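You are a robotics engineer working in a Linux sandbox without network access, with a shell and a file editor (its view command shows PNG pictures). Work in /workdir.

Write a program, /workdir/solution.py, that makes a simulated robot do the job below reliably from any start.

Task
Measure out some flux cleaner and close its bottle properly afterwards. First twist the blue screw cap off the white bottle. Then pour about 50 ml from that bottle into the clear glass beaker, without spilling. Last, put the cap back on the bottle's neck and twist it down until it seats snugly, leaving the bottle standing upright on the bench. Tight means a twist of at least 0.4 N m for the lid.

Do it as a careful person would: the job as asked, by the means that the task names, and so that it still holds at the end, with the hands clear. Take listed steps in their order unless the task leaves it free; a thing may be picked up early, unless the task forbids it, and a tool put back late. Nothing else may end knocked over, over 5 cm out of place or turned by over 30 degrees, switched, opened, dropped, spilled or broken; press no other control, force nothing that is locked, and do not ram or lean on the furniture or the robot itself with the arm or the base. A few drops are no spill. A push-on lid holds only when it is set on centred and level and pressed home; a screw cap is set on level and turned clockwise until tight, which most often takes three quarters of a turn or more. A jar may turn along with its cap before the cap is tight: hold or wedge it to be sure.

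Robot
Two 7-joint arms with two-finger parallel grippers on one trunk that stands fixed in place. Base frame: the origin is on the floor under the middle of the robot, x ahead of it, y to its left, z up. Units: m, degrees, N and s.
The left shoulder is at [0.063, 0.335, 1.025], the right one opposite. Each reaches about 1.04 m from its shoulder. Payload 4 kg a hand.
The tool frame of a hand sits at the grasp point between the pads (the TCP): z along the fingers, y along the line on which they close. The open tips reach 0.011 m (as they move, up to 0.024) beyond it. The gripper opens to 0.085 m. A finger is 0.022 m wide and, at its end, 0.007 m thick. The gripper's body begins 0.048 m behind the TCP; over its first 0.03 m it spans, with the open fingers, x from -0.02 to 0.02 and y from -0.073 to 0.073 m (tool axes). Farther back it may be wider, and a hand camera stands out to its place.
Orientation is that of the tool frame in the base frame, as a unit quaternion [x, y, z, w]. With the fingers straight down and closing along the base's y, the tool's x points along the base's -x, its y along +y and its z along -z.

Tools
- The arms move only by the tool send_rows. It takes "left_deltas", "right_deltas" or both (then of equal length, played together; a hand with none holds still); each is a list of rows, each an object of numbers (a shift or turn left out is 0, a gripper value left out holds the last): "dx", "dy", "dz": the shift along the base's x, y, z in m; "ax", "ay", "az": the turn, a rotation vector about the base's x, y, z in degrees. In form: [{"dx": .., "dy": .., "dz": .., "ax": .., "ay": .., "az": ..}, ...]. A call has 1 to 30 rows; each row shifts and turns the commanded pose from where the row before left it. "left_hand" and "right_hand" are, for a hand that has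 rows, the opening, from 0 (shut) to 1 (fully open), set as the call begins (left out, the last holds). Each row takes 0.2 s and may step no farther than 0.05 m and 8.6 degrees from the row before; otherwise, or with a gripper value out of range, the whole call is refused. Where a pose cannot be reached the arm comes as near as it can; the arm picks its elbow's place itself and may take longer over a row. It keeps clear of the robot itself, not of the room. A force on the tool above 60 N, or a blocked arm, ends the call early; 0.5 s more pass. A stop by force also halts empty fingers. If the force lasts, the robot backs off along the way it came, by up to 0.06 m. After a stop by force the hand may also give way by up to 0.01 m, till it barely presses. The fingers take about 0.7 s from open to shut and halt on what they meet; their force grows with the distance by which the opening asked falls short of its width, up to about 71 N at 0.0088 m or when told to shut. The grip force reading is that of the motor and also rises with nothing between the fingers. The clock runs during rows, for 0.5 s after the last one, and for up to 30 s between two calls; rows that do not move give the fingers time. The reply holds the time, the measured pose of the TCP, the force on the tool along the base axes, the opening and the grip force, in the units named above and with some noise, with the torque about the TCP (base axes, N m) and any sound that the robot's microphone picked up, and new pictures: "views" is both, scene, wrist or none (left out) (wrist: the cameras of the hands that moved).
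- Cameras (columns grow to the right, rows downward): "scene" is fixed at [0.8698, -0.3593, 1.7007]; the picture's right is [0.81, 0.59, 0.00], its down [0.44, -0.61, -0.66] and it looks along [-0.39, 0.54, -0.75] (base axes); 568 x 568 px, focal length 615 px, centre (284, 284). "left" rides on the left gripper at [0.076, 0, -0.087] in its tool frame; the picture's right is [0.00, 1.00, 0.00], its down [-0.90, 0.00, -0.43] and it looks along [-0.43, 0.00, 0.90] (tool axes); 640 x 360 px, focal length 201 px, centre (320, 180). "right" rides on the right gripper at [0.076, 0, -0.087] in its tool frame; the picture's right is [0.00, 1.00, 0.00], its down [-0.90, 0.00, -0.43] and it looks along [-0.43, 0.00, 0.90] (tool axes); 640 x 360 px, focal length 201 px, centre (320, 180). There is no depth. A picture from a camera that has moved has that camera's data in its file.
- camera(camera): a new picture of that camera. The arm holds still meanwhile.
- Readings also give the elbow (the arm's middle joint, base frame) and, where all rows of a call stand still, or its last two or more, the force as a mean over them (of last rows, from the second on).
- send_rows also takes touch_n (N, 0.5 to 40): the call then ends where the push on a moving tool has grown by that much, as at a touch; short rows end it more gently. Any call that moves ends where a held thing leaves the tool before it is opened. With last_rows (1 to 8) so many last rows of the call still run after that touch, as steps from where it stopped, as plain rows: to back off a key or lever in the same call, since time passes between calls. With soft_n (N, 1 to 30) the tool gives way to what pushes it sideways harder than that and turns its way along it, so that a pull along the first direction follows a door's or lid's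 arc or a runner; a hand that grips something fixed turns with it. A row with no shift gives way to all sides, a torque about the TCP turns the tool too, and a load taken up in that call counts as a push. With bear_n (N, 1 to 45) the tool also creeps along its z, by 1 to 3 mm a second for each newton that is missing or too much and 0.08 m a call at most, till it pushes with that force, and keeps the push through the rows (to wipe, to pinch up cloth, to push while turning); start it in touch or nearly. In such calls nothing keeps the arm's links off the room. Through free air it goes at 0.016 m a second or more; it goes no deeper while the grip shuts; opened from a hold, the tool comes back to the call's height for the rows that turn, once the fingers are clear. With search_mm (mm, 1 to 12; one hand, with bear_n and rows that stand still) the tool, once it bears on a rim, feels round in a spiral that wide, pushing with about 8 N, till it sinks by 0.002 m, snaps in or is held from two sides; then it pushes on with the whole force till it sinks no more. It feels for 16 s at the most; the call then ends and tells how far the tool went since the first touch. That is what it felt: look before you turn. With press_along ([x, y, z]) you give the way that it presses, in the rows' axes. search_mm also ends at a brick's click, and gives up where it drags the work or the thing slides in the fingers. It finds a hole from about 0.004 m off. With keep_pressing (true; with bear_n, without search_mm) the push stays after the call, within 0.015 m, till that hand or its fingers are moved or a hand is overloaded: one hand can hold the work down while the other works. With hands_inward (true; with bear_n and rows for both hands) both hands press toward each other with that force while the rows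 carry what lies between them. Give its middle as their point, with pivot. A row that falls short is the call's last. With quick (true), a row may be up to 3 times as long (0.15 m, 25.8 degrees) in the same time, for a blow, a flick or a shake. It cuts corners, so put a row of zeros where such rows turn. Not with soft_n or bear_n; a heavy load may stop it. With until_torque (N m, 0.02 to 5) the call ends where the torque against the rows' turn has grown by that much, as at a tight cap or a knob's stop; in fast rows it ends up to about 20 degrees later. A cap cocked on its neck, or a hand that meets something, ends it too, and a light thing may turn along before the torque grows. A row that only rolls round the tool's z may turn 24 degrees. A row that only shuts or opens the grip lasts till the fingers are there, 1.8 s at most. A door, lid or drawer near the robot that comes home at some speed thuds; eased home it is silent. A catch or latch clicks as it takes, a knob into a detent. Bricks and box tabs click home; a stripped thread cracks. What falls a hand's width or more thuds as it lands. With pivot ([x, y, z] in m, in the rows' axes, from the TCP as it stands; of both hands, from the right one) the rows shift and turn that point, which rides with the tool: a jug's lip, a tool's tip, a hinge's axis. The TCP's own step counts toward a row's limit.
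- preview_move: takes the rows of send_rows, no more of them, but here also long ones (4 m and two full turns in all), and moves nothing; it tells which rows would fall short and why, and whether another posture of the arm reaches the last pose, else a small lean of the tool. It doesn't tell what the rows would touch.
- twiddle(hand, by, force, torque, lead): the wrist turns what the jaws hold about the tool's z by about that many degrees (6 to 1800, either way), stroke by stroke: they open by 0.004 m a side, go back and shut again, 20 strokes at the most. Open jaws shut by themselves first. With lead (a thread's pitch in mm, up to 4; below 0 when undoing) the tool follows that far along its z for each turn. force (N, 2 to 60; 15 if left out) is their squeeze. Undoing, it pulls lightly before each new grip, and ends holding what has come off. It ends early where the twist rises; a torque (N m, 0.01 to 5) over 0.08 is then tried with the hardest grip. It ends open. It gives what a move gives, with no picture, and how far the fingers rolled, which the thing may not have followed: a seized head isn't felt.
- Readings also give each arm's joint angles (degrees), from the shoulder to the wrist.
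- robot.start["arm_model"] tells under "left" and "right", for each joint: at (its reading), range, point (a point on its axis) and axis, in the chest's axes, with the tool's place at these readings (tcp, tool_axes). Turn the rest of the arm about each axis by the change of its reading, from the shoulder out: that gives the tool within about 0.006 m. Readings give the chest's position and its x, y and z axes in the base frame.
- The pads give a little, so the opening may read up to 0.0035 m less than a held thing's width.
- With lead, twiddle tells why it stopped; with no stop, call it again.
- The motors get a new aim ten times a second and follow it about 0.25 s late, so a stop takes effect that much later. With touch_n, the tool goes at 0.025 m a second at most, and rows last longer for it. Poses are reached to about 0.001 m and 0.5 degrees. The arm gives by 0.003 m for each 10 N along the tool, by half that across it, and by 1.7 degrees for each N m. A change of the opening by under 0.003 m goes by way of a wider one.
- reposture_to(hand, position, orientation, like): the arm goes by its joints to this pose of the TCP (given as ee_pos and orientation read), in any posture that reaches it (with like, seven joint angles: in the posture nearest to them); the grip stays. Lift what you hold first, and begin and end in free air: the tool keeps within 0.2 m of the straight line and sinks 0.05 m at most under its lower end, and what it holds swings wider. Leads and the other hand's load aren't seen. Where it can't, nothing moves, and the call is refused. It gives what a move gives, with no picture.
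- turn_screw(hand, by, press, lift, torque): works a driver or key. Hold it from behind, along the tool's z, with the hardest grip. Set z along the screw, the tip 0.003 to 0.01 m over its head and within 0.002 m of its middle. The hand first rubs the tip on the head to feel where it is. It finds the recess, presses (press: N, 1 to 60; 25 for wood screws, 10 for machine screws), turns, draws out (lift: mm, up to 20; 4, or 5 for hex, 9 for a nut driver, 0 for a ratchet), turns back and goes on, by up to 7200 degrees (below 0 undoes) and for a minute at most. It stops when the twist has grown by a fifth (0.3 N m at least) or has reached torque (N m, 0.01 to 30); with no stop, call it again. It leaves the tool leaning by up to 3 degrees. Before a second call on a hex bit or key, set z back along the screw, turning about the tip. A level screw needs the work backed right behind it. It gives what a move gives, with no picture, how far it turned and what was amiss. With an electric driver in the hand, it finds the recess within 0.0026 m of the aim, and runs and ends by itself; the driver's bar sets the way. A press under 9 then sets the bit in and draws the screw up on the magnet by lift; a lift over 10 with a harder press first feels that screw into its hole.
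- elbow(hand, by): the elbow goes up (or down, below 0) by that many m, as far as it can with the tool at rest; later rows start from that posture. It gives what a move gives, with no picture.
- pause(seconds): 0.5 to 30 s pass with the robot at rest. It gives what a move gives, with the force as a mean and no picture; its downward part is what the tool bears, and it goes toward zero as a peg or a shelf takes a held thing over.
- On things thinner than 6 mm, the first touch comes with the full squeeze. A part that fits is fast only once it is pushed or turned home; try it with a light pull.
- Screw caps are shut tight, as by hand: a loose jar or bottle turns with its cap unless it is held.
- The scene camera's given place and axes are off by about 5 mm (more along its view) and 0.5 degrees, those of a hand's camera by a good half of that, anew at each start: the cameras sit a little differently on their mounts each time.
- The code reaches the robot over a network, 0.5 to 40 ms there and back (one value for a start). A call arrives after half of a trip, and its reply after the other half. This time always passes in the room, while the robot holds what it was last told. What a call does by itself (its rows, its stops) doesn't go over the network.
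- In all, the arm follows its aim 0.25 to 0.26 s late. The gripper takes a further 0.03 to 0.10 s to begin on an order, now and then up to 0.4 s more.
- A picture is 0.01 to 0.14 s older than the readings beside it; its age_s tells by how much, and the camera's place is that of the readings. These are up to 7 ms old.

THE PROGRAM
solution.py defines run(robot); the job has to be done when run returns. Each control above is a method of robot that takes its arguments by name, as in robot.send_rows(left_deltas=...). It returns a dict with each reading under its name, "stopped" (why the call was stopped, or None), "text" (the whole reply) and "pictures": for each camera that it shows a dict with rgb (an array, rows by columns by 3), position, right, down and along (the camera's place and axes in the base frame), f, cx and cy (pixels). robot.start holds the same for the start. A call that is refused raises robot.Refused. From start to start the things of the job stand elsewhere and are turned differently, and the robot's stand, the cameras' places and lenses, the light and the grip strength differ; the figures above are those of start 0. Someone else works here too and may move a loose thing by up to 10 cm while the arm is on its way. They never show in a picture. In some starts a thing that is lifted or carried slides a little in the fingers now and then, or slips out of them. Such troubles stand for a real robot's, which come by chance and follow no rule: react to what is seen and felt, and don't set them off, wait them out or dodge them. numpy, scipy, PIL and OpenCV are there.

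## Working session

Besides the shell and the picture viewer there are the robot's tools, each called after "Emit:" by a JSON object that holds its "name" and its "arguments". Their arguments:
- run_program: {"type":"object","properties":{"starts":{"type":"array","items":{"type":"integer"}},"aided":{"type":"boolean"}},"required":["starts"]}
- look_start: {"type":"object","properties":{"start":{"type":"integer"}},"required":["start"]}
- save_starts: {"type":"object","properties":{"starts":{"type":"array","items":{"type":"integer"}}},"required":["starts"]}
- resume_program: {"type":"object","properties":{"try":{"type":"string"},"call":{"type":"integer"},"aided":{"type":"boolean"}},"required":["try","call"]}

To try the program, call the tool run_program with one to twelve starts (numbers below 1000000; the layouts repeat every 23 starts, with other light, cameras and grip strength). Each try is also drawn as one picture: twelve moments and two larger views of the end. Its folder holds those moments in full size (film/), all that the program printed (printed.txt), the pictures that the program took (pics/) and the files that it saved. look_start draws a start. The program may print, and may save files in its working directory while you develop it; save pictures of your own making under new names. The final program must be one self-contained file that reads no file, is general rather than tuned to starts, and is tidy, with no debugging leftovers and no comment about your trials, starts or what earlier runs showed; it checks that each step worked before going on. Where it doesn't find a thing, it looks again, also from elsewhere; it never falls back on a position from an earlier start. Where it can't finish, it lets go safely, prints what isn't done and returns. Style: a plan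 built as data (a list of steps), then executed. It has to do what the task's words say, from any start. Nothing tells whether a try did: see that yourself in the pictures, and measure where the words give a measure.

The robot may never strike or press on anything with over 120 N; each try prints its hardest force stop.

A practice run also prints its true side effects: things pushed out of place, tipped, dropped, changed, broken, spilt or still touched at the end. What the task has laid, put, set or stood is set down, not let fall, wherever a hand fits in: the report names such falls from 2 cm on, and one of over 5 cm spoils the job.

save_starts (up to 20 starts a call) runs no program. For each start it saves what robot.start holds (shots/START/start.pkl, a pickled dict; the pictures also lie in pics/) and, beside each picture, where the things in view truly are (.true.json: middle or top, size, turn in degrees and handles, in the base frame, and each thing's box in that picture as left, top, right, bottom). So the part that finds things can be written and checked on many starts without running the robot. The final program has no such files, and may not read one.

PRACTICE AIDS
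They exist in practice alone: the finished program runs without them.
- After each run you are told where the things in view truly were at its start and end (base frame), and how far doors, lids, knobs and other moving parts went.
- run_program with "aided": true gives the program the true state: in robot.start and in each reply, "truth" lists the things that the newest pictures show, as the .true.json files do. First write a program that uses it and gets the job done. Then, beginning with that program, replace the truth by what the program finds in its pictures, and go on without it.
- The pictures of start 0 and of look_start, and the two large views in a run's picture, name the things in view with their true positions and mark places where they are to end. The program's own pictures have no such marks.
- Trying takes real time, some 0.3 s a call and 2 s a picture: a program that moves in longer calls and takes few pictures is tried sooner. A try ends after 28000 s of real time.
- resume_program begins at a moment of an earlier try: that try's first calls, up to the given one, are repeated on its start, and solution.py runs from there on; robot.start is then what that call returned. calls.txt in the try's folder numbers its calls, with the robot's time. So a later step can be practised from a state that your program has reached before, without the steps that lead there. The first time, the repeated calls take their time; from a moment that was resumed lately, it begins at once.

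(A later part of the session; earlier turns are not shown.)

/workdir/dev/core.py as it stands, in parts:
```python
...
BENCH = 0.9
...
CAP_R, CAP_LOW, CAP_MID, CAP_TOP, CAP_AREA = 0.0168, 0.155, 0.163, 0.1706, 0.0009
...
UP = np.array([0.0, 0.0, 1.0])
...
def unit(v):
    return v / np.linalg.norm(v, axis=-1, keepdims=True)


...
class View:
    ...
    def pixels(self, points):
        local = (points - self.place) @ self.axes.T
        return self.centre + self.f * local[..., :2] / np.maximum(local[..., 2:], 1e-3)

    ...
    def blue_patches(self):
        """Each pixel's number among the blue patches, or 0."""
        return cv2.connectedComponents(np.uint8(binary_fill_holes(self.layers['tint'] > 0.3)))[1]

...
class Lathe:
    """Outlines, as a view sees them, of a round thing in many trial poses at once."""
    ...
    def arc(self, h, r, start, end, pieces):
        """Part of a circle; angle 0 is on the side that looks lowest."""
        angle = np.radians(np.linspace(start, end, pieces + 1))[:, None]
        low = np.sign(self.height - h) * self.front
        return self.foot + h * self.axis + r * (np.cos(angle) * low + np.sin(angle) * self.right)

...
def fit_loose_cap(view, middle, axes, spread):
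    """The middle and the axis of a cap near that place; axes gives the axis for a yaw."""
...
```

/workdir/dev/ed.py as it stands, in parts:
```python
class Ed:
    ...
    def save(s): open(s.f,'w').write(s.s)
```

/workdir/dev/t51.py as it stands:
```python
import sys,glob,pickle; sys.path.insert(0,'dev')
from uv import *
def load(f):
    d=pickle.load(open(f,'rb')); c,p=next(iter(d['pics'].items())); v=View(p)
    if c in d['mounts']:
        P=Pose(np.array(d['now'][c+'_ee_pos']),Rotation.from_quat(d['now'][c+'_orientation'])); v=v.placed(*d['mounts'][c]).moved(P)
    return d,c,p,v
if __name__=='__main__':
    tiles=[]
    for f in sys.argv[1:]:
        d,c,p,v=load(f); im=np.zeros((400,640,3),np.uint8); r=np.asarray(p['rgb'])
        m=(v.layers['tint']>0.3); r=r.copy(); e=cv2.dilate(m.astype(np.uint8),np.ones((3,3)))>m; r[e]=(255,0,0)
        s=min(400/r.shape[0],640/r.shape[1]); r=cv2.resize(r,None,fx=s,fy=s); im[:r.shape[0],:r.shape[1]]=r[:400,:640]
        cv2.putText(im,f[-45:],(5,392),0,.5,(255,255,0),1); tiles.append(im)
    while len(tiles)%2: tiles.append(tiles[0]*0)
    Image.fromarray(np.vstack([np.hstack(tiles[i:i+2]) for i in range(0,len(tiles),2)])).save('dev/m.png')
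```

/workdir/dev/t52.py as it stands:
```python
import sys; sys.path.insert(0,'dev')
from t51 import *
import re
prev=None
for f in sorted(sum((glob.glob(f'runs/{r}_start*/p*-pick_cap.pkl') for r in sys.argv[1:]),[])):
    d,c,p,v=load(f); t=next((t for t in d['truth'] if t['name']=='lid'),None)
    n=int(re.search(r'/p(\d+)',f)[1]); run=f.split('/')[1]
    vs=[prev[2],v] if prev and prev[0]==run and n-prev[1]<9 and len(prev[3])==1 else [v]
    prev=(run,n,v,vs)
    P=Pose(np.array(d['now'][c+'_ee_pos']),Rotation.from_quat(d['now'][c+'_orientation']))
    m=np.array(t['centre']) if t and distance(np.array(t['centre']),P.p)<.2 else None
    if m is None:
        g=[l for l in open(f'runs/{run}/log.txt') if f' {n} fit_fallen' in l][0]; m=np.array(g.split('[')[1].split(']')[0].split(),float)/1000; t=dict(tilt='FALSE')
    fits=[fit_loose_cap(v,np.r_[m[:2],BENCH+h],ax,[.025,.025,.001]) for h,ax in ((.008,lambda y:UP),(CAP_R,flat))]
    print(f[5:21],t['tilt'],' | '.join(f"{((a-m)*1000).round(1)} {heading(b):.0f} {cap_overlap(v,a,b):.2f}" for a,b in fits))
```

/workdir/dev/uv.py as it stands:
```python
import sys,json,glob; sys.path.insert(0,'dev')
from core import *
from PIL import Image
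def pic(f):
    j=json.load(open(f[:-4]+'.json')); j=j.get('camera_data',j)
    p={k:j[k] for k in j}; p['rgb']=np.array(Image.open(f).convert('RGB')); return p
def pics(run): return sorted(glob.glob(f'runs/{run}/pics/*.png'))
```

```bash
cd /workdir && for k in 1 22 21 19; do echo == $k; awk '/FAULT/{f=1} f' runs/042_start$k/log.txt | grep "FAULT\|cap_sign\|fit_fallen\|pick_cap\|hollow\|TROUBLE\|grip_cap\|lid IN\|plan_pass" | grep -v "strength 0.[0-4]\|earlier step\|staged\|not found within" | sed "s/, 'foot_top.*//; s/'centre': //" | cut -c1-170; done
```

```text
== 1
FAULT drop from [0.71 0.45 1.18] to [0.79 0.5  0.91] {[0.793, 0.5, 0.908], 'yaw': -154.0, 'tilt': 180
    147 scan cap_sign [792. 506.] err [-1.  6.] strength 1.94
    171 fit_fallen_cap [791.78 500.38 908.96] axis [0. 0. 1.] q 0.91 err [-1.22  0.38  0.96] {[0.793, 0.5, 0.908], 'yaw': -154.0, 'tilt': 180
179 370.1 pick_cap/grip_cap send_rows  lid IN HAND [-3.2 -0.  17.9] tilt 180;  
180 373.5 fetch_cap/pick_cap send_rows  lid IN HAND [-44.    1.3 149. ] tilt 180; stopped in row 15 (left hand): the held thing left the tool; the commanded pose is now t
!!! TROUBLE 180 Slipped ('what the left hand held has slipped',) ['recap', 'fetch_cap', 'pick_cap'] [-11.3, 40.6, 3.6, 49.1, -1.7, 66.9, -1.0] [35.8, -15.5, 19.2, 93.4, 3
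    190 scan cap_sign [780. 500.] err [8. 5.] strength 1.00
    196 fit_fallen_cap [770.39 495.35 909.  ] axis [0. 0. 1.] q 0.91 err [-1.61  0.35  1.  ] {[0.772, 0.495, 0.908], 'yaw': -177.0, 'tilt': 180
205 425.7 pick_cap/grip_cap send_rows  stopped in row 6 (left hand): the force on the tool changed by as much as was asked; the commanded pose now lies on the row's line,
206 427.4 pick_cap/grip_cap send_rows  lid IN HAND [-2.8  1.2 47.4] tilt 180;  
216 450.9 pick_cap/grip_cap send_rows  lid IN HAND [-1.7  0.1 18.4] tilt 180;  
217 457.2 fetch_cap/pick_cap send_rows  lid IN HAND [-141.7   29.8  277.4] tilt 180; stopped in row 29 (left hand): the held thing left the tool; the commanded pose is no
!!! TROUBLE 217 Slipped ('what the left hand held has slipped',) ['recap', 'fetch_cap', 'pick_cap'] [-38.5, 19.5, -24.3, 66.5, -9.5, 60.6, 52.7] [37.9, -15.7, 20.9, 93.2,
    226 scan cap_sign [729. 503.] err [3. 8.] strength 1.96
    233 fit_fallen_cap [727.03 496.42 908.81] axis [0. 0. 1.] q 0.82 err [1.03 1.42 0.81] {[0.726, 0.495, 0.908], 'yaw': 140.0, 'tilt': 180
242 503.8 pick_cap/grip_cap send_rows  lid IN HAND [-2.  -0.1 18. ] tilt 180;  
    243 pick_cap [-0.17 -0.    0.98] left gap 0.0331
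    243 plan_pass left middle [-0.77 -0.   17.41] true [-1.78  0.2  17.64] face [-0.17 -0.    0.98]
    255 hollowness 1.210 seen [ 1.32 -2.43 73.48] true in capper [ 0.37 -0.59 17.7 ] cap [ 0.2  0.  15.5]
256 545.2 park/park reposture_to  lid IN HAND [ -87.4 -163.8  173. ] tilt 180; stopped (right hand): the held thing left the tool; the commanded pose is now the measured 
!!! TROUBLE 256 Slipped ('what the right hand held has slipped',) ['recap', 'fetch_cap', 'turn_cap', 'park', 'park'] [36.1, -15.5, 19.2, 93.3, 32.1, 66.1, 140.1] [-6.1, 3
    265 scan cap_sign [636. 107.] err [6. 7.] strength 1.77
    271 fit_fallen_cap [630.61 100.89 907.87] axis [0. 0. 1.] q 0.81 err [ 0.61  0.89 -0.13] {[0.63, 0.1, 0.908], 'yaw': -156.0, 'tilt': 180
280 589.8 pick_cap/grip_cap send_rows  lid IN HAND [-1.1 -0.7 17. ] tilt 180;  
281 596.3 fetch_cap/pick_cap send_rows  lid IN HAND [-129.7  -12.2  257.7] tilt 180; stopped in row 26 (left hand): the held thing left the tool; the commanded pose is no
!!! TROUBLE 281 Slipped ('what the left hand held has slipped',) ['recap', 'fetch_cap', 'pick_cap'] [8.6, 1.5, -14.0, 88.0, 2.0, 55.9, -8.4] [40.7, -16.1, 21.7, 93.7, 34.
    290 scan cap_sign [561. 146.] err [ 1. 14.] strength 0.99
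    296 fit_fallen_cap [560.94 133.26 915.89] axis [-0.98  0.2   0.  ] q 0.82 err [0.94 1.26 7.89] {[0.56, 0.132, 0.908], 'yaw': -136.0, 'tilt': 180
305 644.5 pick_cap/grip_cap send_rows  lid IN HAND [-4.4 -0.1 20.4] tilt 180;  
    306 pick_cap [-1. -0.  0.] left gap 0.0333
    306 plan_pass left middle [-0.86  0.   12.5 ] true [-4.86 -0.27 20.46] face [-1. -0.  0.]
315 674.7 fetch_cap/turn_cap send_rows  lid IN HAND [ 0.3  0.2 16.5] tilt 90;  
!!! TROUBLE 317 Slipped ('the cap has slipped out of the fingers',) ['recap', 'fetch_cap', 'turn_cap', 'check_cap'] [35.9, -15.4, 19.2, 93.3, 32.0, 65.9, 140.3] [-13.4, 5
!!! TROUBLE 317 Trouble ('the cap has slipped out of the fingers',) [] [35.9, -15.4, 19.2, 93.3, 32.0, 65.9, 140.3] [-13.4, 53.8, -54.2, 71.7, -67.4, 38.4, 115.1]
325 702.5 clear_hands/lay_cap_down send_rows  lid IN HAND [312.8 119.8  27.4] tilt 90; stopped in row 17 (right hand): the held thing left the tool; the commanded pose is
!!! TROUBLE 325 Slipped ('what the right hand held has slipped',) ['clear_hands', 'lay_cap_down'] [35.9, -15.4, 19.2, 93.3, 32.0, 65.9, 140.3] [-0.6, 37.7, -36.2, 59.5, 4
== 22
FAULT drop from [ 0.7  -0.41  1.19] to [ 0.71 -0.41  1.17] {[0.707, -0.415, 1.172], 'yaw': -23.0, 'tilt': 28
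    186 scan cap_sign [939. 311.] err [232. 726.] strength 0.98
    193 fit_fallen_cap [922.97 312.74 907.  ] axis [0. 0. 1.] q 0.15 err [ 215.97  727.74 -265.  ] {[0.707, -0.415, 1.172], 'yaw': -23.0, 'tilt': 28
    194 pick_cap None left gap 0.0531
== 21
FAULT drop from [ 0.72 -0.46  1.18] to [ 0.78 -0.53  0.91] {[0.777, -0.531, 0.908], 'yaw': 171.0, 'tilt': 180
    112 scan cap_sign [ 777. -538.] err [ 0. -7.] strength 1.85
    134 fit_fallen_cap [ 776.16 -530.4   908.98] axis [0. 0. 1.] q 0.91 err [-0.84  0.6   0.98] {[0.777, -0.531, 0.908], 'yaw': 171.0, 'tilt': 180
143 311.3 pick_cap/grip_cap send_rows  lid IN HAND [-2.4  0.2 18. ] tilt 180;  
    144 pick_cap [-0.34  0.    0.94] right gap 0.0331
    144 plan_pass right middle [-2.78  0.   16.79] true [-2.95  0.4  17.96] face [-0.34  0.    0.94]
147 327.8 fetch_cap/turn_cap send_rows  lid IN HAND [-258.2  101.1  103.9] tilt 180; stopped in row 24 (right hand): the held thing left the tool; the commanded pose is n
!!! TROUBLE 147 Slipped ('what the right hand held has slipped',) ['recap', 'fetch_cap', 'turn_cap'] [37.2, -15.5, 20.1, 93.2, 32.3, 66.3, 140.2] [-21.7, 46.6, -30.6, 39.
    156 scan cap_sign [ 672. -223.] err [ 2. -3.] strength 2.00
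    162 fit_fallen_cap [ 666.42 -221.08  909.  ] axis [0. 0. 1.] q 0.96 err [ -3.58  -1.08 -13.  ] {[0.67, -0.22, 0.922], 'yaw': -122.0, 'tilt': 180
169 370.4 pick_cap/grip_cap send_rows  stopped in row 12 (right hand): the force on the tool changed by as much as was asked; the commanded pose now lies on the row's lin
170 372.3 pick_cap/grip_cap send_rows  lid IN HAND [ 4.8 -0.1 17.9] tilt 180;  
    172 pick_cap [-0.17 -0.    0.98] right gap 0.0332
    172 plan_pass right middle [-2.4   0.   29.84] true [ 3.87  0.38 18.3 ] face [-0.17 -0.    0.98]
!!! TROUBLE 184 Slipped ('the cap has slipped out of the fingers',) ['recap', 'fetch_cap', 'turn_cap', 'check_cap'] [-18.8, 65.0, -63.6, 49.1, -36.4, 66.1, 137.0] [50.6, 
    193 scan cap_sign [987. 113.] err [285. 125.] strength 0.56
    212 scan cap_sign [930. 311.] err [228. 323.] strength 0.86
    218 fit_fallen_cap [922.5  314.09 907.79] axis [0. 0. 1.] q 0.15 err [ 220.5   326.09 -295.21] {[0.702, -0.012, 1.203], 'yaw': 12.0, 'tilt': 88
    220 pick_cap None left gap 0.0532
    228 scan cap_sign [987. 113.] err [285. 125.] strength 0.52
    246 scan cap_sign [888. 311.] err [186. 323.] strength 0.78
    252 fit_fallen_cap [886.42 313.97 909.  ] axis [0. 0. 1.] q 0.14 err [ 184.42  325.97 -294.  ] {[0.702, -0.012, 1.203], 'yaw': 12.0, 'tilt': 88
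    253 pick_cap None left gap 0.0532
    261 scan cap_sign [987. 113.] err [285. 125.] strength 0.51
    280 scan cap_sign [969. 179.] err [267. 191.] strength 0.52
== 19
FAULT drop from [ 0.69 -0.39  1.19] to [ 0.7  -0.34  0.91] {[0.696, -0.338, 0.908], 'yaw': -26.0, 'tilt': 0
    123 scan cap_sign [ 687. -337.] err [-9.  1.] strength 1.00
    147 fit_fallen_cap [ 694.59 -339.41  915.8 ] axis [0.75 0.66 0.  ] q 0.82 err [-1.41 -1.41  7.8 ] {[0.696, -0.338, 0.908], 'yaw': -26.0, 'tilt': 0
    156 pick_cap None right gap 0.0527
    176 scan cap_sign [ 723. -355.] err [ 27. -17.] strength 0.75
    184 fit_fallen_cap [ 698.   -338.38  917.79] axis [1.   0.07 0.  ] q 0.60 err [ 2.   -0.38  9.79] {[0.696, -0.338, 0.908], 'yaw': -26.0, 'tilt': 0
    192 pick_cap None right gap 0.0527
    201 scan cap_sign [ 717. -310.] err [21. 28.] strength 0.57
    225 scan cap_sign [933. 326.] err [237. 664.] strength 0.99
    232 fit_fallen_cap [922.9  311.9  907.03] axis [0. 0. 1.] q 0.13 err [226.9  649.9   -0.97] {[0.696, -0.338, 0.908], 'yaw': -26.0, 'tilt': 0
    233 pick_cap None left gap 0.0531
    242 scan cap_sign [ 687. -337.] err [-9.  1.] strength 1.00
    249 fit_fallen_cap [ 693.56 -339.98  915.8 ] axis [0.77 0.64 0.  ] q 0.83 err [-2.44 -1.98  7.8 ] {[0.696, -0.338, 0.908], 'yaw': -26.0, 'tilt': 0
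    257 pick_cap None right gap 0.0527
    278 scan cap_sign [897. 308.] err [201. 646.] strength 0.80
    284 fit_fallen_cap [921.94 312.94 908.93] axis [0. 0. 1.] q 0.13 err [225.94 650.94   0.93] {[0.696, -0.338, 0.908], 'yaw': -26.0, 'tilt': 0
    285 pick_cap None left gap 0.0531
```

```bash
cd /workdir && python dev/t52.py 042 2>&1 | cut -c1-110 | awk '{print}' | grep -v "0\.[01][0-9] |"
```

```text
042_start1/p171_ 180 [-1.2  0.4  1. ] 0 0.91 | [-4.6 -2.2  8.1] -146 0.60
042_start1/p196_ 180 [-1.7  0.4  1. ] 0 0.92 | [-5.3  0.9  7.8] 174 0.61
042_start1/p233_ 180 [1.2 1.4 0.8] 0 0.82 | [-1.7  0.1  7.8] -147 0.71
042_start1/p271_ 180 [0.7 0.8 0.1] 0 0.81 | [-2.   2.1  8. ] -28 0.71
042_start1/p296_ 180 [1.5 1.2 0.2] 0 0.79 | [1.  1.2 7.9] 168 0.82
042_start12/p135 180 [-0.4  0.4 -1. ] 0 0.79 | [ 3.2 -3.1  8.4] -49 0.66
042_start18/p136 180 [-1.5 -0.8  1. ] 0 0.89 | [-0.8 -0.6  7.8] 55 0.64
042_start19/p147 0 [-4.2 -1.8 -1. ] 0 0.69 | [-1.7 -1.7  7.8] -139 0.82
042_start19/p184 0 [-6.7 -0.9 -0.9] 0 0.59 | [-2.6 -2.9  7.8] 44 0.80
042_start19/p249 0 [-4.6 -2.5 -1. ] 0 0.68 | [-3.  -2.2  7.8] -142 0.82
042_start21/p134 180 [-0.8  0.6  1. ] 0 0.91 | [-4.3  3.6  7.8] 144 0.59
042_start21/p162 180 [ -3.6  -1.  -13. ] 0 0.96 | [-4.6 -1.4 -4.2] 20 0.72
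```

```bash
cd /workdir && cat > dev/t56.py <<'E'
import sys; sys.path.insert(0,'dev')
from t51 import *
tiles=[]
for f in sys.argv[1:]:
    d,c,p,v=load(f); t=next(t for t in d['truth'] if t['name']=='lid'); m=np.array(t['centre'])
    x,y=v.pixels(m).astype(int); r=np.asarray(p['rgb']).copy(); K=5
    im=cv2.resize(r[y-30:y+30,x-30:x+30],None,fx=K,fy=K,interpolation=cv2.INTER_CUBIC)
    mk=cv2.resize(np.uint8(v.blue_patches()>0)[y-30:y+30,x-30:x+30],None,fx=K,fy=K,interpolation=cv2.INTER_NEAREST)
    im[cv2.dilate(mk,np.ones((3,3)))>mk]=(255,0,0)
    for (h,ax),col in zip(((.008,lambda y:UP),(CAP_R,flat)),((255,255,0),(0,255,0))):
        a,b=fit_loose_cap(v,np.r_[m[:2],BENCH+h],ax,[.025,.025,.001]); L=Lathe(v,(a-CAP_MID*b)[None],b)
        for hh in (CAP_LOW,CAP_TOP):
            cv2.polylines(im,[np.int32((v.pixels(L.arc(hh,CAP_R,0,360,32))[0]-[x-30,y-30]+.5)*K)],True,col,1)
    ray=unit(v.place-m); cv2.putText(im,f"{f[5:22]} {np.degrees(np.arccos(ray[2])):.0f}",(2,12),0,.45,(255,255,0),1); tiles.append(im)
Image.fromarray(np.hstack(tiles)).save('dev/m.png')
E
python dev/t56.py runs/042_start19/p147*.pkl runs/042_start19/p184*.pkl runs/042_start1/p296*.pkl runs/041_start10/p148*.pkl
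```

```text
(no output)
```

View /workdir/dev/m.png

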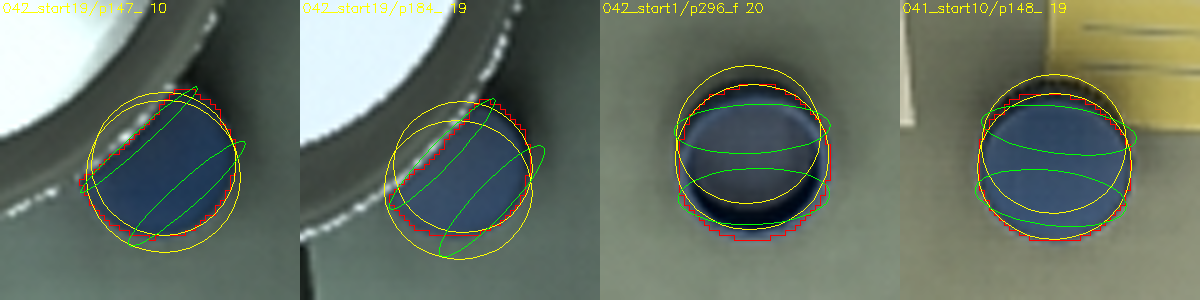

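```bash
cd /workdir && wc -l dev/core.py dev/core6.py && sed -n 1,420p dev/core.py
```

```text
  1540 dev/core.py
  1329 dev/core6.py
  2869 total
"""Uncap the flux cleaner, pour 50 ml into the beaker, and screw the cap back on.

One hand, the holder, grips the bottle from the side throughout. The other, the
capper, twists the cap off, keeps it during the pour and screws it on again.
Things are found by fitting their outlines to the pictures. The liquid is poured
in doses, and its level in the beaker is read after each. A bottle that slides in
the fingers is gripped afresh, one that falls over while capped is stood up, and a
cap that falls onto the bench is picked up again.
"""
import copy
import itertools
from typing import NamedTuple

import cv2
import numpy as np
from scipy.ndimage import binary_fill_holes, maximum_filter
from scipy.spatial.transform import Rotation

# The job.
TARGET_ML, DOSE_ML, SHORT_ML, OVER_ML = 50.0, 30.0, 3.5, 7.0
TIGHT_NM = 0.7

# The things; heights count from a thing's foot.
BENCH = 0.9
WORK_ZONE, CAP_ZONE = ((0.45, 1.3), (-0.5, 0.55)), ((0.42, 1.0), (-0.7, 0.7))
BODY_R, BODY_H, NECK_R, RING_H, MOUTH_H = 0.034, 0.115, 0.0141, 0.15, 0.168
CAP_R, CAP_LOW, CAP_MID, CAP_TOP, CAP_AREA = 0.0168, 0.155, 0.163, 0.1706, 0.0009
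BEAKER_R, BEAKER_H = 0.0348, 0.094
LIQUID_R, LIQUID_FLOOR = 0.0333, 0.0015
SPRAY_R, SPRAY_H = 0.065, 0.23

# The liquid: a bottle of this weight begins to pour at this tilt.
FULL_N, FULL_TILT, ML_PER_DEGREE, N_PER_ML = 2.44, 80.7, 15.2, 0.00775

# How the bottle is held and carried.
GRIP_H, GRIP_PITCH, LEAN_RANGE = 0.088, 12.0, 18.0
LOW, HIGH = 0.05, 0.115
VIEW_TILT, VIEW_BACK, WORK_TILT = 60.0, 0.072, 22.0

# Grips (height, lean) on a fallen bottle: those that can stand it up, and those that can only move it.
STANDING_GRIPS = [(0.098, lean) for lean in (-40, -30, -20, -10, 0)]
MOVING_GRIPS = [(0.06, 12), (0.06, 25), (0.025, 42), (0.022, 56)]

# The cap: the fingers' opening round it, its height over its seat when just off the thread,
# and how far beyond the TCP its middle is held.
CAP_OPENING, CAP_LOOSE, CAP_DEPTH = 0.62, 0.003, 0.0155

# The robot. HAND covers a hand with balls (x, y, z, radius) in its tool frame.
UP = np.array([0.0, 0.0, 1.0])
SIDE = {'left': 1, 'right': -1}
OTHER = {'left': 'right', 'right': 'left'}
SHOULDER = {hand: np.array([0.06, 0.335 * side, 1.025]) for hand, side in SIDE.items()}
LOOKOUTS = [(0.54, 0.15, 1.22, 10), (0.56, 0.25, 1.26, 0), (0.46, 0.13, 1.34, 0)]
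CAP_LOOKOUTS = [(0.55, 0.4, 1.25, -30, 20), (0.66, 0.44, 1.24, -35, 35), (0.47, 0.34, 1.29, -22, 20)]
PARKED, WAITING_WITH_CAP = (0.47, 0.38, 1.27, -20), (0.73, 0.49, 1.18, -40)
MEETING_POSTURE = [-25, 55, -50, 65, -45, 60, 95]
UPPER_ARM, FOREARM, WRIST = 0.4208, 0.3143, 0.3095
EMPTY_GAP, FINGER_TIP = 0.012, 0.0213
HAND = np.array(
    [(0, side * y, z, r) for side in (-1, 1) for y, z, r in (
        (0.048, 0, 0.014), (0.056, -0.03, 0.017), (0.055, -0.06, 0.02), (0.04, -0.085, 0.026))]
    + [(0, 0, -0.085, 0.036), (0, 0, -0.125, 0.042), (-0.028, 0, -0.115, 0.03),
       (0.085, 0, -0.105, 0.025), (0.055, 0.025, -0.165, 0.025), (0.055, -0.025, -0.165, 0.025)]
    + [(0, 0, z, 0.048) for z in (-0.17, -0.215, -0.26, -0.31)])


class Trouble(Exception):
    """A step did not work."""


class FellShort(Trouble):
    """An arm did not get to its pose."""


class Slipped(Trouble):
    """The bottle is no longer held well enough to go on."""


# ---------------------------------------------------------------- geometry

class Pose(NamedTuple):
    p: np.ndarray
    R: Rotation

    def point(self, local):
        return self.p + self.R.apply(local)

    def shifted(self, by):
        return Pose(self.p + by, self.R)

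    def inverse(self):
        return Pose(-self.R.inv().apply(self.p), self.R.inv())


def unit(v):
    return v / np.linalg.norm(v, axis=-1, keepdims=True)


def flat(yaw):
    return np.stack([np.cos(np.radians(yaw)), np.sin(np.radians(yaw)), np.zeros_like(yaw)], -1)


def heading(v):
    return np.degrees(np.arctan2(v[1], v[0]))


def turn(axis, degrees):
    return Rotation.from_rotvec(np.asarray(axis) * np.radians(degrees))


def facing(y, z):
    """The tool's orientation with the fingers along z, closing as nearly along y as can be."""
    y = unit(y - z * (y @ z))
    return Rotation.from_matrix(np.c_[np.cross(y, z), y, z])


def distance(a, b):
    return np.linalg.norm(a - b)


# ---------------------------------------------------------------- seeing

class View:
    """A picture, its camera, and the layers in which outlines are sought."""

    def __init__(self, picture):
        self.place = np.array(picture['position'])
        self.axes = np.array([picture['right'], picture['down'], picture['along']])
        self.f = picture['f']
        self.centre = np.array([picture['cx'], picture['cy']]) - 0.5
        rgb = np.asarray(picture['rgb'], np.float32)
        light = rgb.mean(2)
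        white = np.maximum(np.median(rgb[light >= np.median(light)], axis=0), 1)
        red, green, blue = np.moveaxis(rgb / white, 2, 0)
        grey = light / white.mean()
        self.layers = {'grey': grey, 'blue': blue - red, 'ring': 0.6 * (blue - red - grey),
                       'tint': np.log((blue + 0.05) / ((red + green) / 2 + 0.05))}
        self.blurred = {}

    def placed(self, place, axes):
        view = copy.copy(self)
        view.place, view.axes = place, axes
        return view

    def moved(self, pose):
        """This view in the frame in which its own frame has the given pose."""
        return self.placed(pose.point(self.place), pose.R.apply(self.axes))

    def pixels(self, points):
        local = (points - self.place) @ self.axes.T
        return self.centre + self.f * local[..., :2] / np.maximum(local[..., 2:], 1e-3)

    def shows(self, points):
        return (abs(self.pixels(points) - self.centre) < self.centre).all(-1)

    def read(self, layer, pixels, blur):
        if (layer, blur) not in self.blurred:
            self.blurred[layer, blur] = cv2.GaussianBlur(self.layers[layer], (0, 0), blur)
        return cv2.remap(self.blurred[layer, blur], pixels.astype(np.float32), None,
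                         cv2.INTER_LINEAR, borderMode=cv2.BORDER_REPLICATE)

    def fill(self, layer, lines, low, high):
        """How far, from 0 to 1, the layer lies between low and high along the lines."""
        value = self.read(layer, self.pixels(lines), 0.8)
        return np.clip((value - low) / (high - low), 0, 1) * self.shows(lines)

    def blue_patches(self):
        """Each pixel's number among the blue patches, or 0."""
        return cv2.connectedComponents(np.uint8(binary_fill_holes(self.layers['tint'] > 0.3)))[1]

    def across(self, layer, lines, width, at):
        """The layer beside the lines; +1 is inside an outline that runs anticlockwise."""
        pixels = self.pixels(lines)
        middle, step = (pixels[:, 1:] + pixels[:, :-1]) / 2, np.diff(pixels, axis=1)
        normal = step[..., ::-1] * [1, -1] / (np.linalg.norm(step, axis=-1, keepdims=True) + 1e-9)
        return [self.read(layer, middle + k * width * normal, 0.6 * width) for k in at]

    def edge(self, layer, lines, width):
        inner, outer = self.across(layer, lines, width, (1, -1))
        return (inner - outer) / np.sqrt(abs(inner - outer) + 0.08)

    def groove(self, lines, width):
        """How clearly a dark line runs along the lines, from -1 to 1."""
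        inner, middle, outer = self.across('grey', lines, width, (1, 0, -1))
        depth = (inner + outer) / 2 - abs(inner - outer) / 4 - middle
        return np.tanh(depth / (0.035 * (inner + outer) + 0.01))


class Lathe:
    """Outlines, as a view sees them, of a round thing in many trial poses at once."""

    def __init__(self, view, feet, axes=UP):
        self.foot, self.axis = feet[:, None], np.broadcast_to(axes, feet.shape)[:, None]
        towards = view.place - self.foot
        self.height = (towards * self.axis).sum(-1, keepdims=True)
        level = towards - self.height * self.axis
        self.range = np.linalg.norm(level, axis=-1, keepdims=True) + 1e-9
        self.front = level / self.range
        self.right = np.cross(self.axis, self.front)

    def arc(self, h, r, start, end, pieces):
        """Part of a circle; angle 0 is on the side that looks lowest."""
        angle = np.radians(np.linspace(start, end, pieces + 1))[:, None]
        low = np.sign(self.height - h) * self.front
        return self.foot + h * self.axis + r * (np.cos(angle) * low + np.sin(angle) * self.right)

    def flanks(self, h0, r0, h1, r1, pieces):
        """The right and the left outline of a cone."""
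        h, r = np.linspace(h0, h1, pieces + 1)[:, None], np.linspace(r0, r1, pieces + 1)[:, None]
        cos = np.clip((r + (r1 - r0) / (h1 - h0) * (self.height - h)) / self.range, -1, 1)
        middle = self.foot + h * self.axis + r * cos * self.front
        aside = r * np.sqrt(1 - cos * cos) * self.right
        return middle + aside, (middle - aside)[:, ::-1]


def search(mark, guess, spread, widths, draws=1500):
    """The values within guess +- spread with the best mark, going from blurred to sharp."""
    rng = np.random.default_rng(0)
    guess, spread = np.asarray(guess, float), np.asarray(spread, float)
    pool = np.vstack([guess, guess + spread * rng.uniform(-1, 1, (draws, len(spread)))])
    for width in widths:
        marks = mark(pool, width)
        for _ in range(8):
            best = np.argsort(-marks)[:30]
            pool, marks = pool[best], marks[best]
            a, b, c = pool[rng.integers(30, size=(3, 200))]
            stir = 0.008 * width * spread * rng.normal(size=a.shape) * rng.random((200, 1))
            young = np.clip(a + 0.8 * (b - c) + stir, guess - spread, guess + spread)
            pool, marks = np.vstack([pool, young]), np.r_[marks, mark(young, width)]
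    return pool[marks.argmax()], marks.max()


def mean_of(marks):
    return np.hstack(marks).mean(1)


def fit_mount(views):
    """How far a hand's camera sits from its given place, told by the open finger pads."""
    y = 0.0425
    pad = [np.linspace([-0.011, y, -0.024], [-0.011, y, 0.0072], 15),
           np.linspace([-0.008, y, 0.0102], [0.007, y, 0.0102], 9),
           np.linspace([0.0088, y + 0.001, 0.0091], [0.0088, y + 0.005, 0.0091], 6)]
    lines = [line[::-1] for line in pad] + [line * [1, -1, 1] for line in pad]

    def mark(shifts, width):
        return -mean_of([view.edge('grey', line - shifts[:, None], width)
                         for view in views for line in lines])
    return search(mark, [0, 0, 0], [0.012] * 3, (3, 1.5, 1), 600)


def body_marks(view, lathe, width, near):
    """The blue ring under the neck, the shoulder, and the body's outline from near or far."""
    if near:
        body = lathe.arc(0.116, 0.0338, 55, 100, 6), lathe.arc(0.116, 0.0338, -100, -55, 6)
    else:
        body = lathe.flanks(0.098, BODY_R, BODY_H, BODY_R, 6)
    sides = lathe.flanks(0.122, 0.0309, 0.143, 0.017, 8) + body
    return ([view.edge('ring', lathe.arc(RING_H, 0.0167, -80, 80, 20), width)]
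            + [view.edge('grey', side, width) for side in sides])


def neck_marks(view, lathe, width):
    return [-view.edge('ring', lathe.arc(0.1518, NECK_R, -80, 80, 20), width),
            -view.edge('grey', lathe.arc(0.1674, 0.0126, 0, 360, 24), width)]


def cap_marks(view, lathe, width):
    """The cap seen from the side."""
    lines = (lathe.arc(CAP_TOP, 0.0165, 100, 260, 16), lathe.arc(CAP_LOW, 0.0165, -70, 70, 14),
             *lathe.flanks(0.1565, CAP_R, 0.169, CAP_R, 8))
    return [view.edge('blue', line, width) for line in lines]


def fit_standing(view, foot, spread, capped):
    """The foot of the bottle that stands on the bench, and the mark of that fit."""
    def mark(feet, width):
        lathe = Lathe(view, feet)
        top = cap_marks if capped else neck_marks
        return mean_of(body_marks(view, lathe, width, False) + top(view, lathe, width))
    return search(mark, foot, [spread, spread, 0.001], (4, 2, 1), 3000)


def leaning(lean, roll):
    """The bottle's axis in the holder's tool frame."""
    lean, roll = np.radians(lean), np.radians(roll)
    return unit(np.stack([np.cos(lean), roll, np.sin(lean)], -1))


def fit_held(view, capped, play=0.0):
    """The held bottle's mouth, lean, roll and the cap's height over its seat; and the mark."""
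    def mark(trial, width):
        axes = leaning(trial[:, 3], trial[:, 4])
        feet = trial[:, :3] - RING_H * axes
        top = cap_marks if capped else neck_marks
        return mean_of(body_marks(view, Lathe(view, feet, axes), width, True)
                       + top(view, Lathe(view, feet + trial[:, 5:] * axes, axes), width))
    rough, _ = search(mark, [0.046, 0, -0.014, -GRIP_PITCH, 0, 0.45 * play],
                      [0.024, 0.003, 0.028, LEAN_RANGE, 1.5, 0.55 * play], (6, 3, 1.5), 4000)
    best, quality = search(mark, rough, [0.0008, 0.0005, 0.0015, 10, 1, 0.1 * play], (1.5, 1), 2500)
    return best[:3] + (MOUTH_H - RING_H) * leaning(*best[3:5]), *best[3:], quality


def fit_cap_lift(view, seat):
    """How high the cap that the capper holds is over that seat, and the mark of that fit."""
    def mark(lifts, width):
        return mean_of(cap_marks(view, Lathe(view, seat + (CAP_MID - lifts) * UP, -UP), width))
    (lift,), quality = search(mark, [0.008], [0.008], (3, 1.5), 200)
    return lift, quality


def fit_loose_cap(view, middle, axes, spread):
    """The middle and the axis of a cap near that place; axes gives the axis for a yaw."""
    def mark(trial, width):
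        axis = axes(trial[:, 3])
        lathe = Lathe(view, trial[:, :3] - CAP_MID * axis, axis)
        ends = [view.edge('tint', lathe.arc(h, CAP_R, 0, 360, 32), width) for h in (CAP_LOW, CAP_TOP)]
        sides = [view.edge('tint', side, width) for side in lathe.flanks(CAP_LOW, CAP_R, CAP_TOP, CAP_R, 3)]
        return mean_of([np.maximum(*ends)] + sides)
    best, _ = search(mark, [*middle, 0], [*spread, 180], (4, 2, 1), 4000)
    return best[:3], axes(best[3])


def cap_overlap(view, middle, axis):
    """How well, from 0 to 1, such a cap covers the blue patches that it meets in the view."""
    lathe, patches = Lathe(view, (middle - CAP_MID * axis)[None], axis), view.blue_patches()
    rims = np.hstack([lathe.arc(h, CAP_R, 0, 360, 32) for h in (CAP_LOW, CAP_TOP)])
    outline = cv2.convexHull(np.int32(8 * view.pixels(rims)))
    drawn = cv2.fillConvexPoly(np.zeros_like(patches), outline, 1, shift=3) > 0
    met = np.isin(patches, patches[drawn]) & (patches > 0)
    return (met & drawn).sum() / max(1, (met | drawn).sum())


def fit_fallen_cap(view, near):
    """The middle and the axis of a cap that lies on the bench, flat or on its side."""
    return max((fit_loose_cap(view, np.r_[near[:2], BENCH + height], axes, [0.025, 0.025, 0.001])
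                for height, axes in ((CAP_MID - CAP_LOW, lambda yaw: UP), (CAP_R, flat))),
               key=lambda fit: cap_overlap(view, *fit))


def hollowness(view, middle):
    """How many times brighter the rim is than the middle of the face that a cap turns to the hand."""
    lathe = Lathe(view, (middle + CAP_MID * UP)[None], -UP)
    rim, inside = (view.read('grey', view.pixels(lathe.arc(CAP_TOP, r, -110, 110, 24)), 0.8)
                   for r in (0.015, 0.002))
    return np.median(rim) / np.median(inside)


def cap_sign(view, feet):
    """How much each place looks like a blue patch of the cap's size."""
    patches, rays = view.blue_patches(), feet + 0.012 * UP - view.place
    column, row = np.clip(view.pixels(view.place + rays), 0, 2 * view.centre).astype(int).T
    size = np.bincount(patches.ravel())[patches[row, column]]
    area = size * abs(rays @ view.axes[2]) ** 3 / np.linalg.norm(rays, axis=1)
    spot = Lathe(view, feet).arc(0.012, 0.009, 0, 360, 6)
    return (view.fill('tint', spot, 0.2, 0.4).mean(1)
            * np.exp(-(np.log(area / view.f ** 2 / CAP_AREA + 1e-9) / 0.7) ** 4))


def bottle_sign(view, feet):
    """How much each place looks like a blue cap on a white body."""
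    lathe = Lathe(view, feet)
    cap = view.fill('blue', lathe.arc(0.165, 0.009, 0, 360, 6), 0, 0.25).mean(1)
    around = view.fill('blue', lathe.arc(0.165, 0.032, 60, 300, 8), 0, 0.25).mean(1)
    body = np.hstack([lathe.arc(h, r, -50, 50, 3)
                      for h, r in ((0.13, 0.026), (BODY_H, BODY_R), (0.1, BODY_R), (0.03, BODY_R))])
    white = view.fill('grey', body, 0.6, 0.9) * (1 - view.fill('blue', body, 0, 0.25))
    return cap * white.mean(1) ** 2 * (1 - 0.6 * around)


def outline_mark(views, feet, axes, width):
    """How well the capped bottle's outline fits in the views, whichever way it points."""
    def mark(view):
        lathe = Lathe(view, feet, axes)
        body, shoulder, cap = ([view.edge(layer, side, width).mean(1) for side in lathe.flanks(*cone)]
                               for layer, cone in (('grey', (0.008, BODY_R, BODY_H, BODY_R, 8)),
                                                   ('grey', (0.122, 0.0309, 0.143, 0.017, 3)),
                                                   ('blue', (0.1565, CAP_R, 0.169, CAP_R, 2))))
        return np.minimum(*body) / 2 + sum(shoulder + cap) / 8
    return sum(map(mark, views)) / len(views)


def fit_lying(views, mouth, yaw, spread, swing):
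    """The mouth and the heading of the bottle that lies on the bench, and the mark of that fit."""
    def mark(trial, width):
        axes = flat(trial[:, 2])
        middles = np.insert(trial[:, :2], 2, BENCH + BODY_R, axis=1)
        return outline_mark(views, middles - MOUTH_H / 2 * axes, axes, width)
    middle = mouth - MOUTH_H / 2 * flat(yaw)
    (x, y, yaw), _ = search(mark, [*middle[:2], yaw], [spread, spread, swing], (8, 5), 30000)
    fits = [search(mark, [x, y, yaw + about], [0.03, 0.03, 20], (5, 3, 2)) for about in (0, 180)]
    (x, y, yaw), quality = max(fits, key=lambda fit: fit[1])
    return np.array([x, y, BENCH + BODY_R]) + MOUTH_H / 2 * flat(yaw), yaw, quality


def rim_mark(view, feet, width):
    return np.maximum(view.groove(Lathe(view, feet).arc(BEAKER_H, BEAKER_R, 0, 360, 28), width), -0.3).mean(1)


def beaker_sign(view, feet, width=2.0):
    """How much each place looks like the beaker's dark rim over the dark ring in its floor."""
    ring = Lathe(view, feet).arc(0, 0.0245, 0, 360, 16)
    floor = np.maximum(view.groove(ring, 1.3 * width), -0.3).mean(1)
    rim = rim_mark(view, feet, width)
    return 0.4 * rim + 0.2 * floor + 0.4 * np.minimum(rim, floor + 0.15)


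def spray_sign(view, feet):
    """How much each place looks like the spray bottle's blue shoulder under its orange collar."""
    shoulder, collar = (feet[:, None] + np.linspace(*heights, 6)[:, None] * UP
                        for heights in ((0.09, 0.148), (0.162, 0.178)))
    return view.fill('blue', shoulder, 0, 0.25).mean(1) * view.fill('blue', collar, -0.05, -0.3).mean(1)


def bare_sign(view, feet):
    """How plain and empty the bench looks round each place."""
    lathe = Lathe(view, feet)
    rings = np.hstack([lathe.arc(0, r, 0, 360, 18) for r in (0.012, 0.03, 0.048, 0.066)])
    grey = view.read('grey', view.pixels(rings), 0.8)
    return np.exp(-np.ptp(grey, axis=1) / (0.25 * grey.mean(1) + 0.01)) * view.shows(rings).all(1)
```

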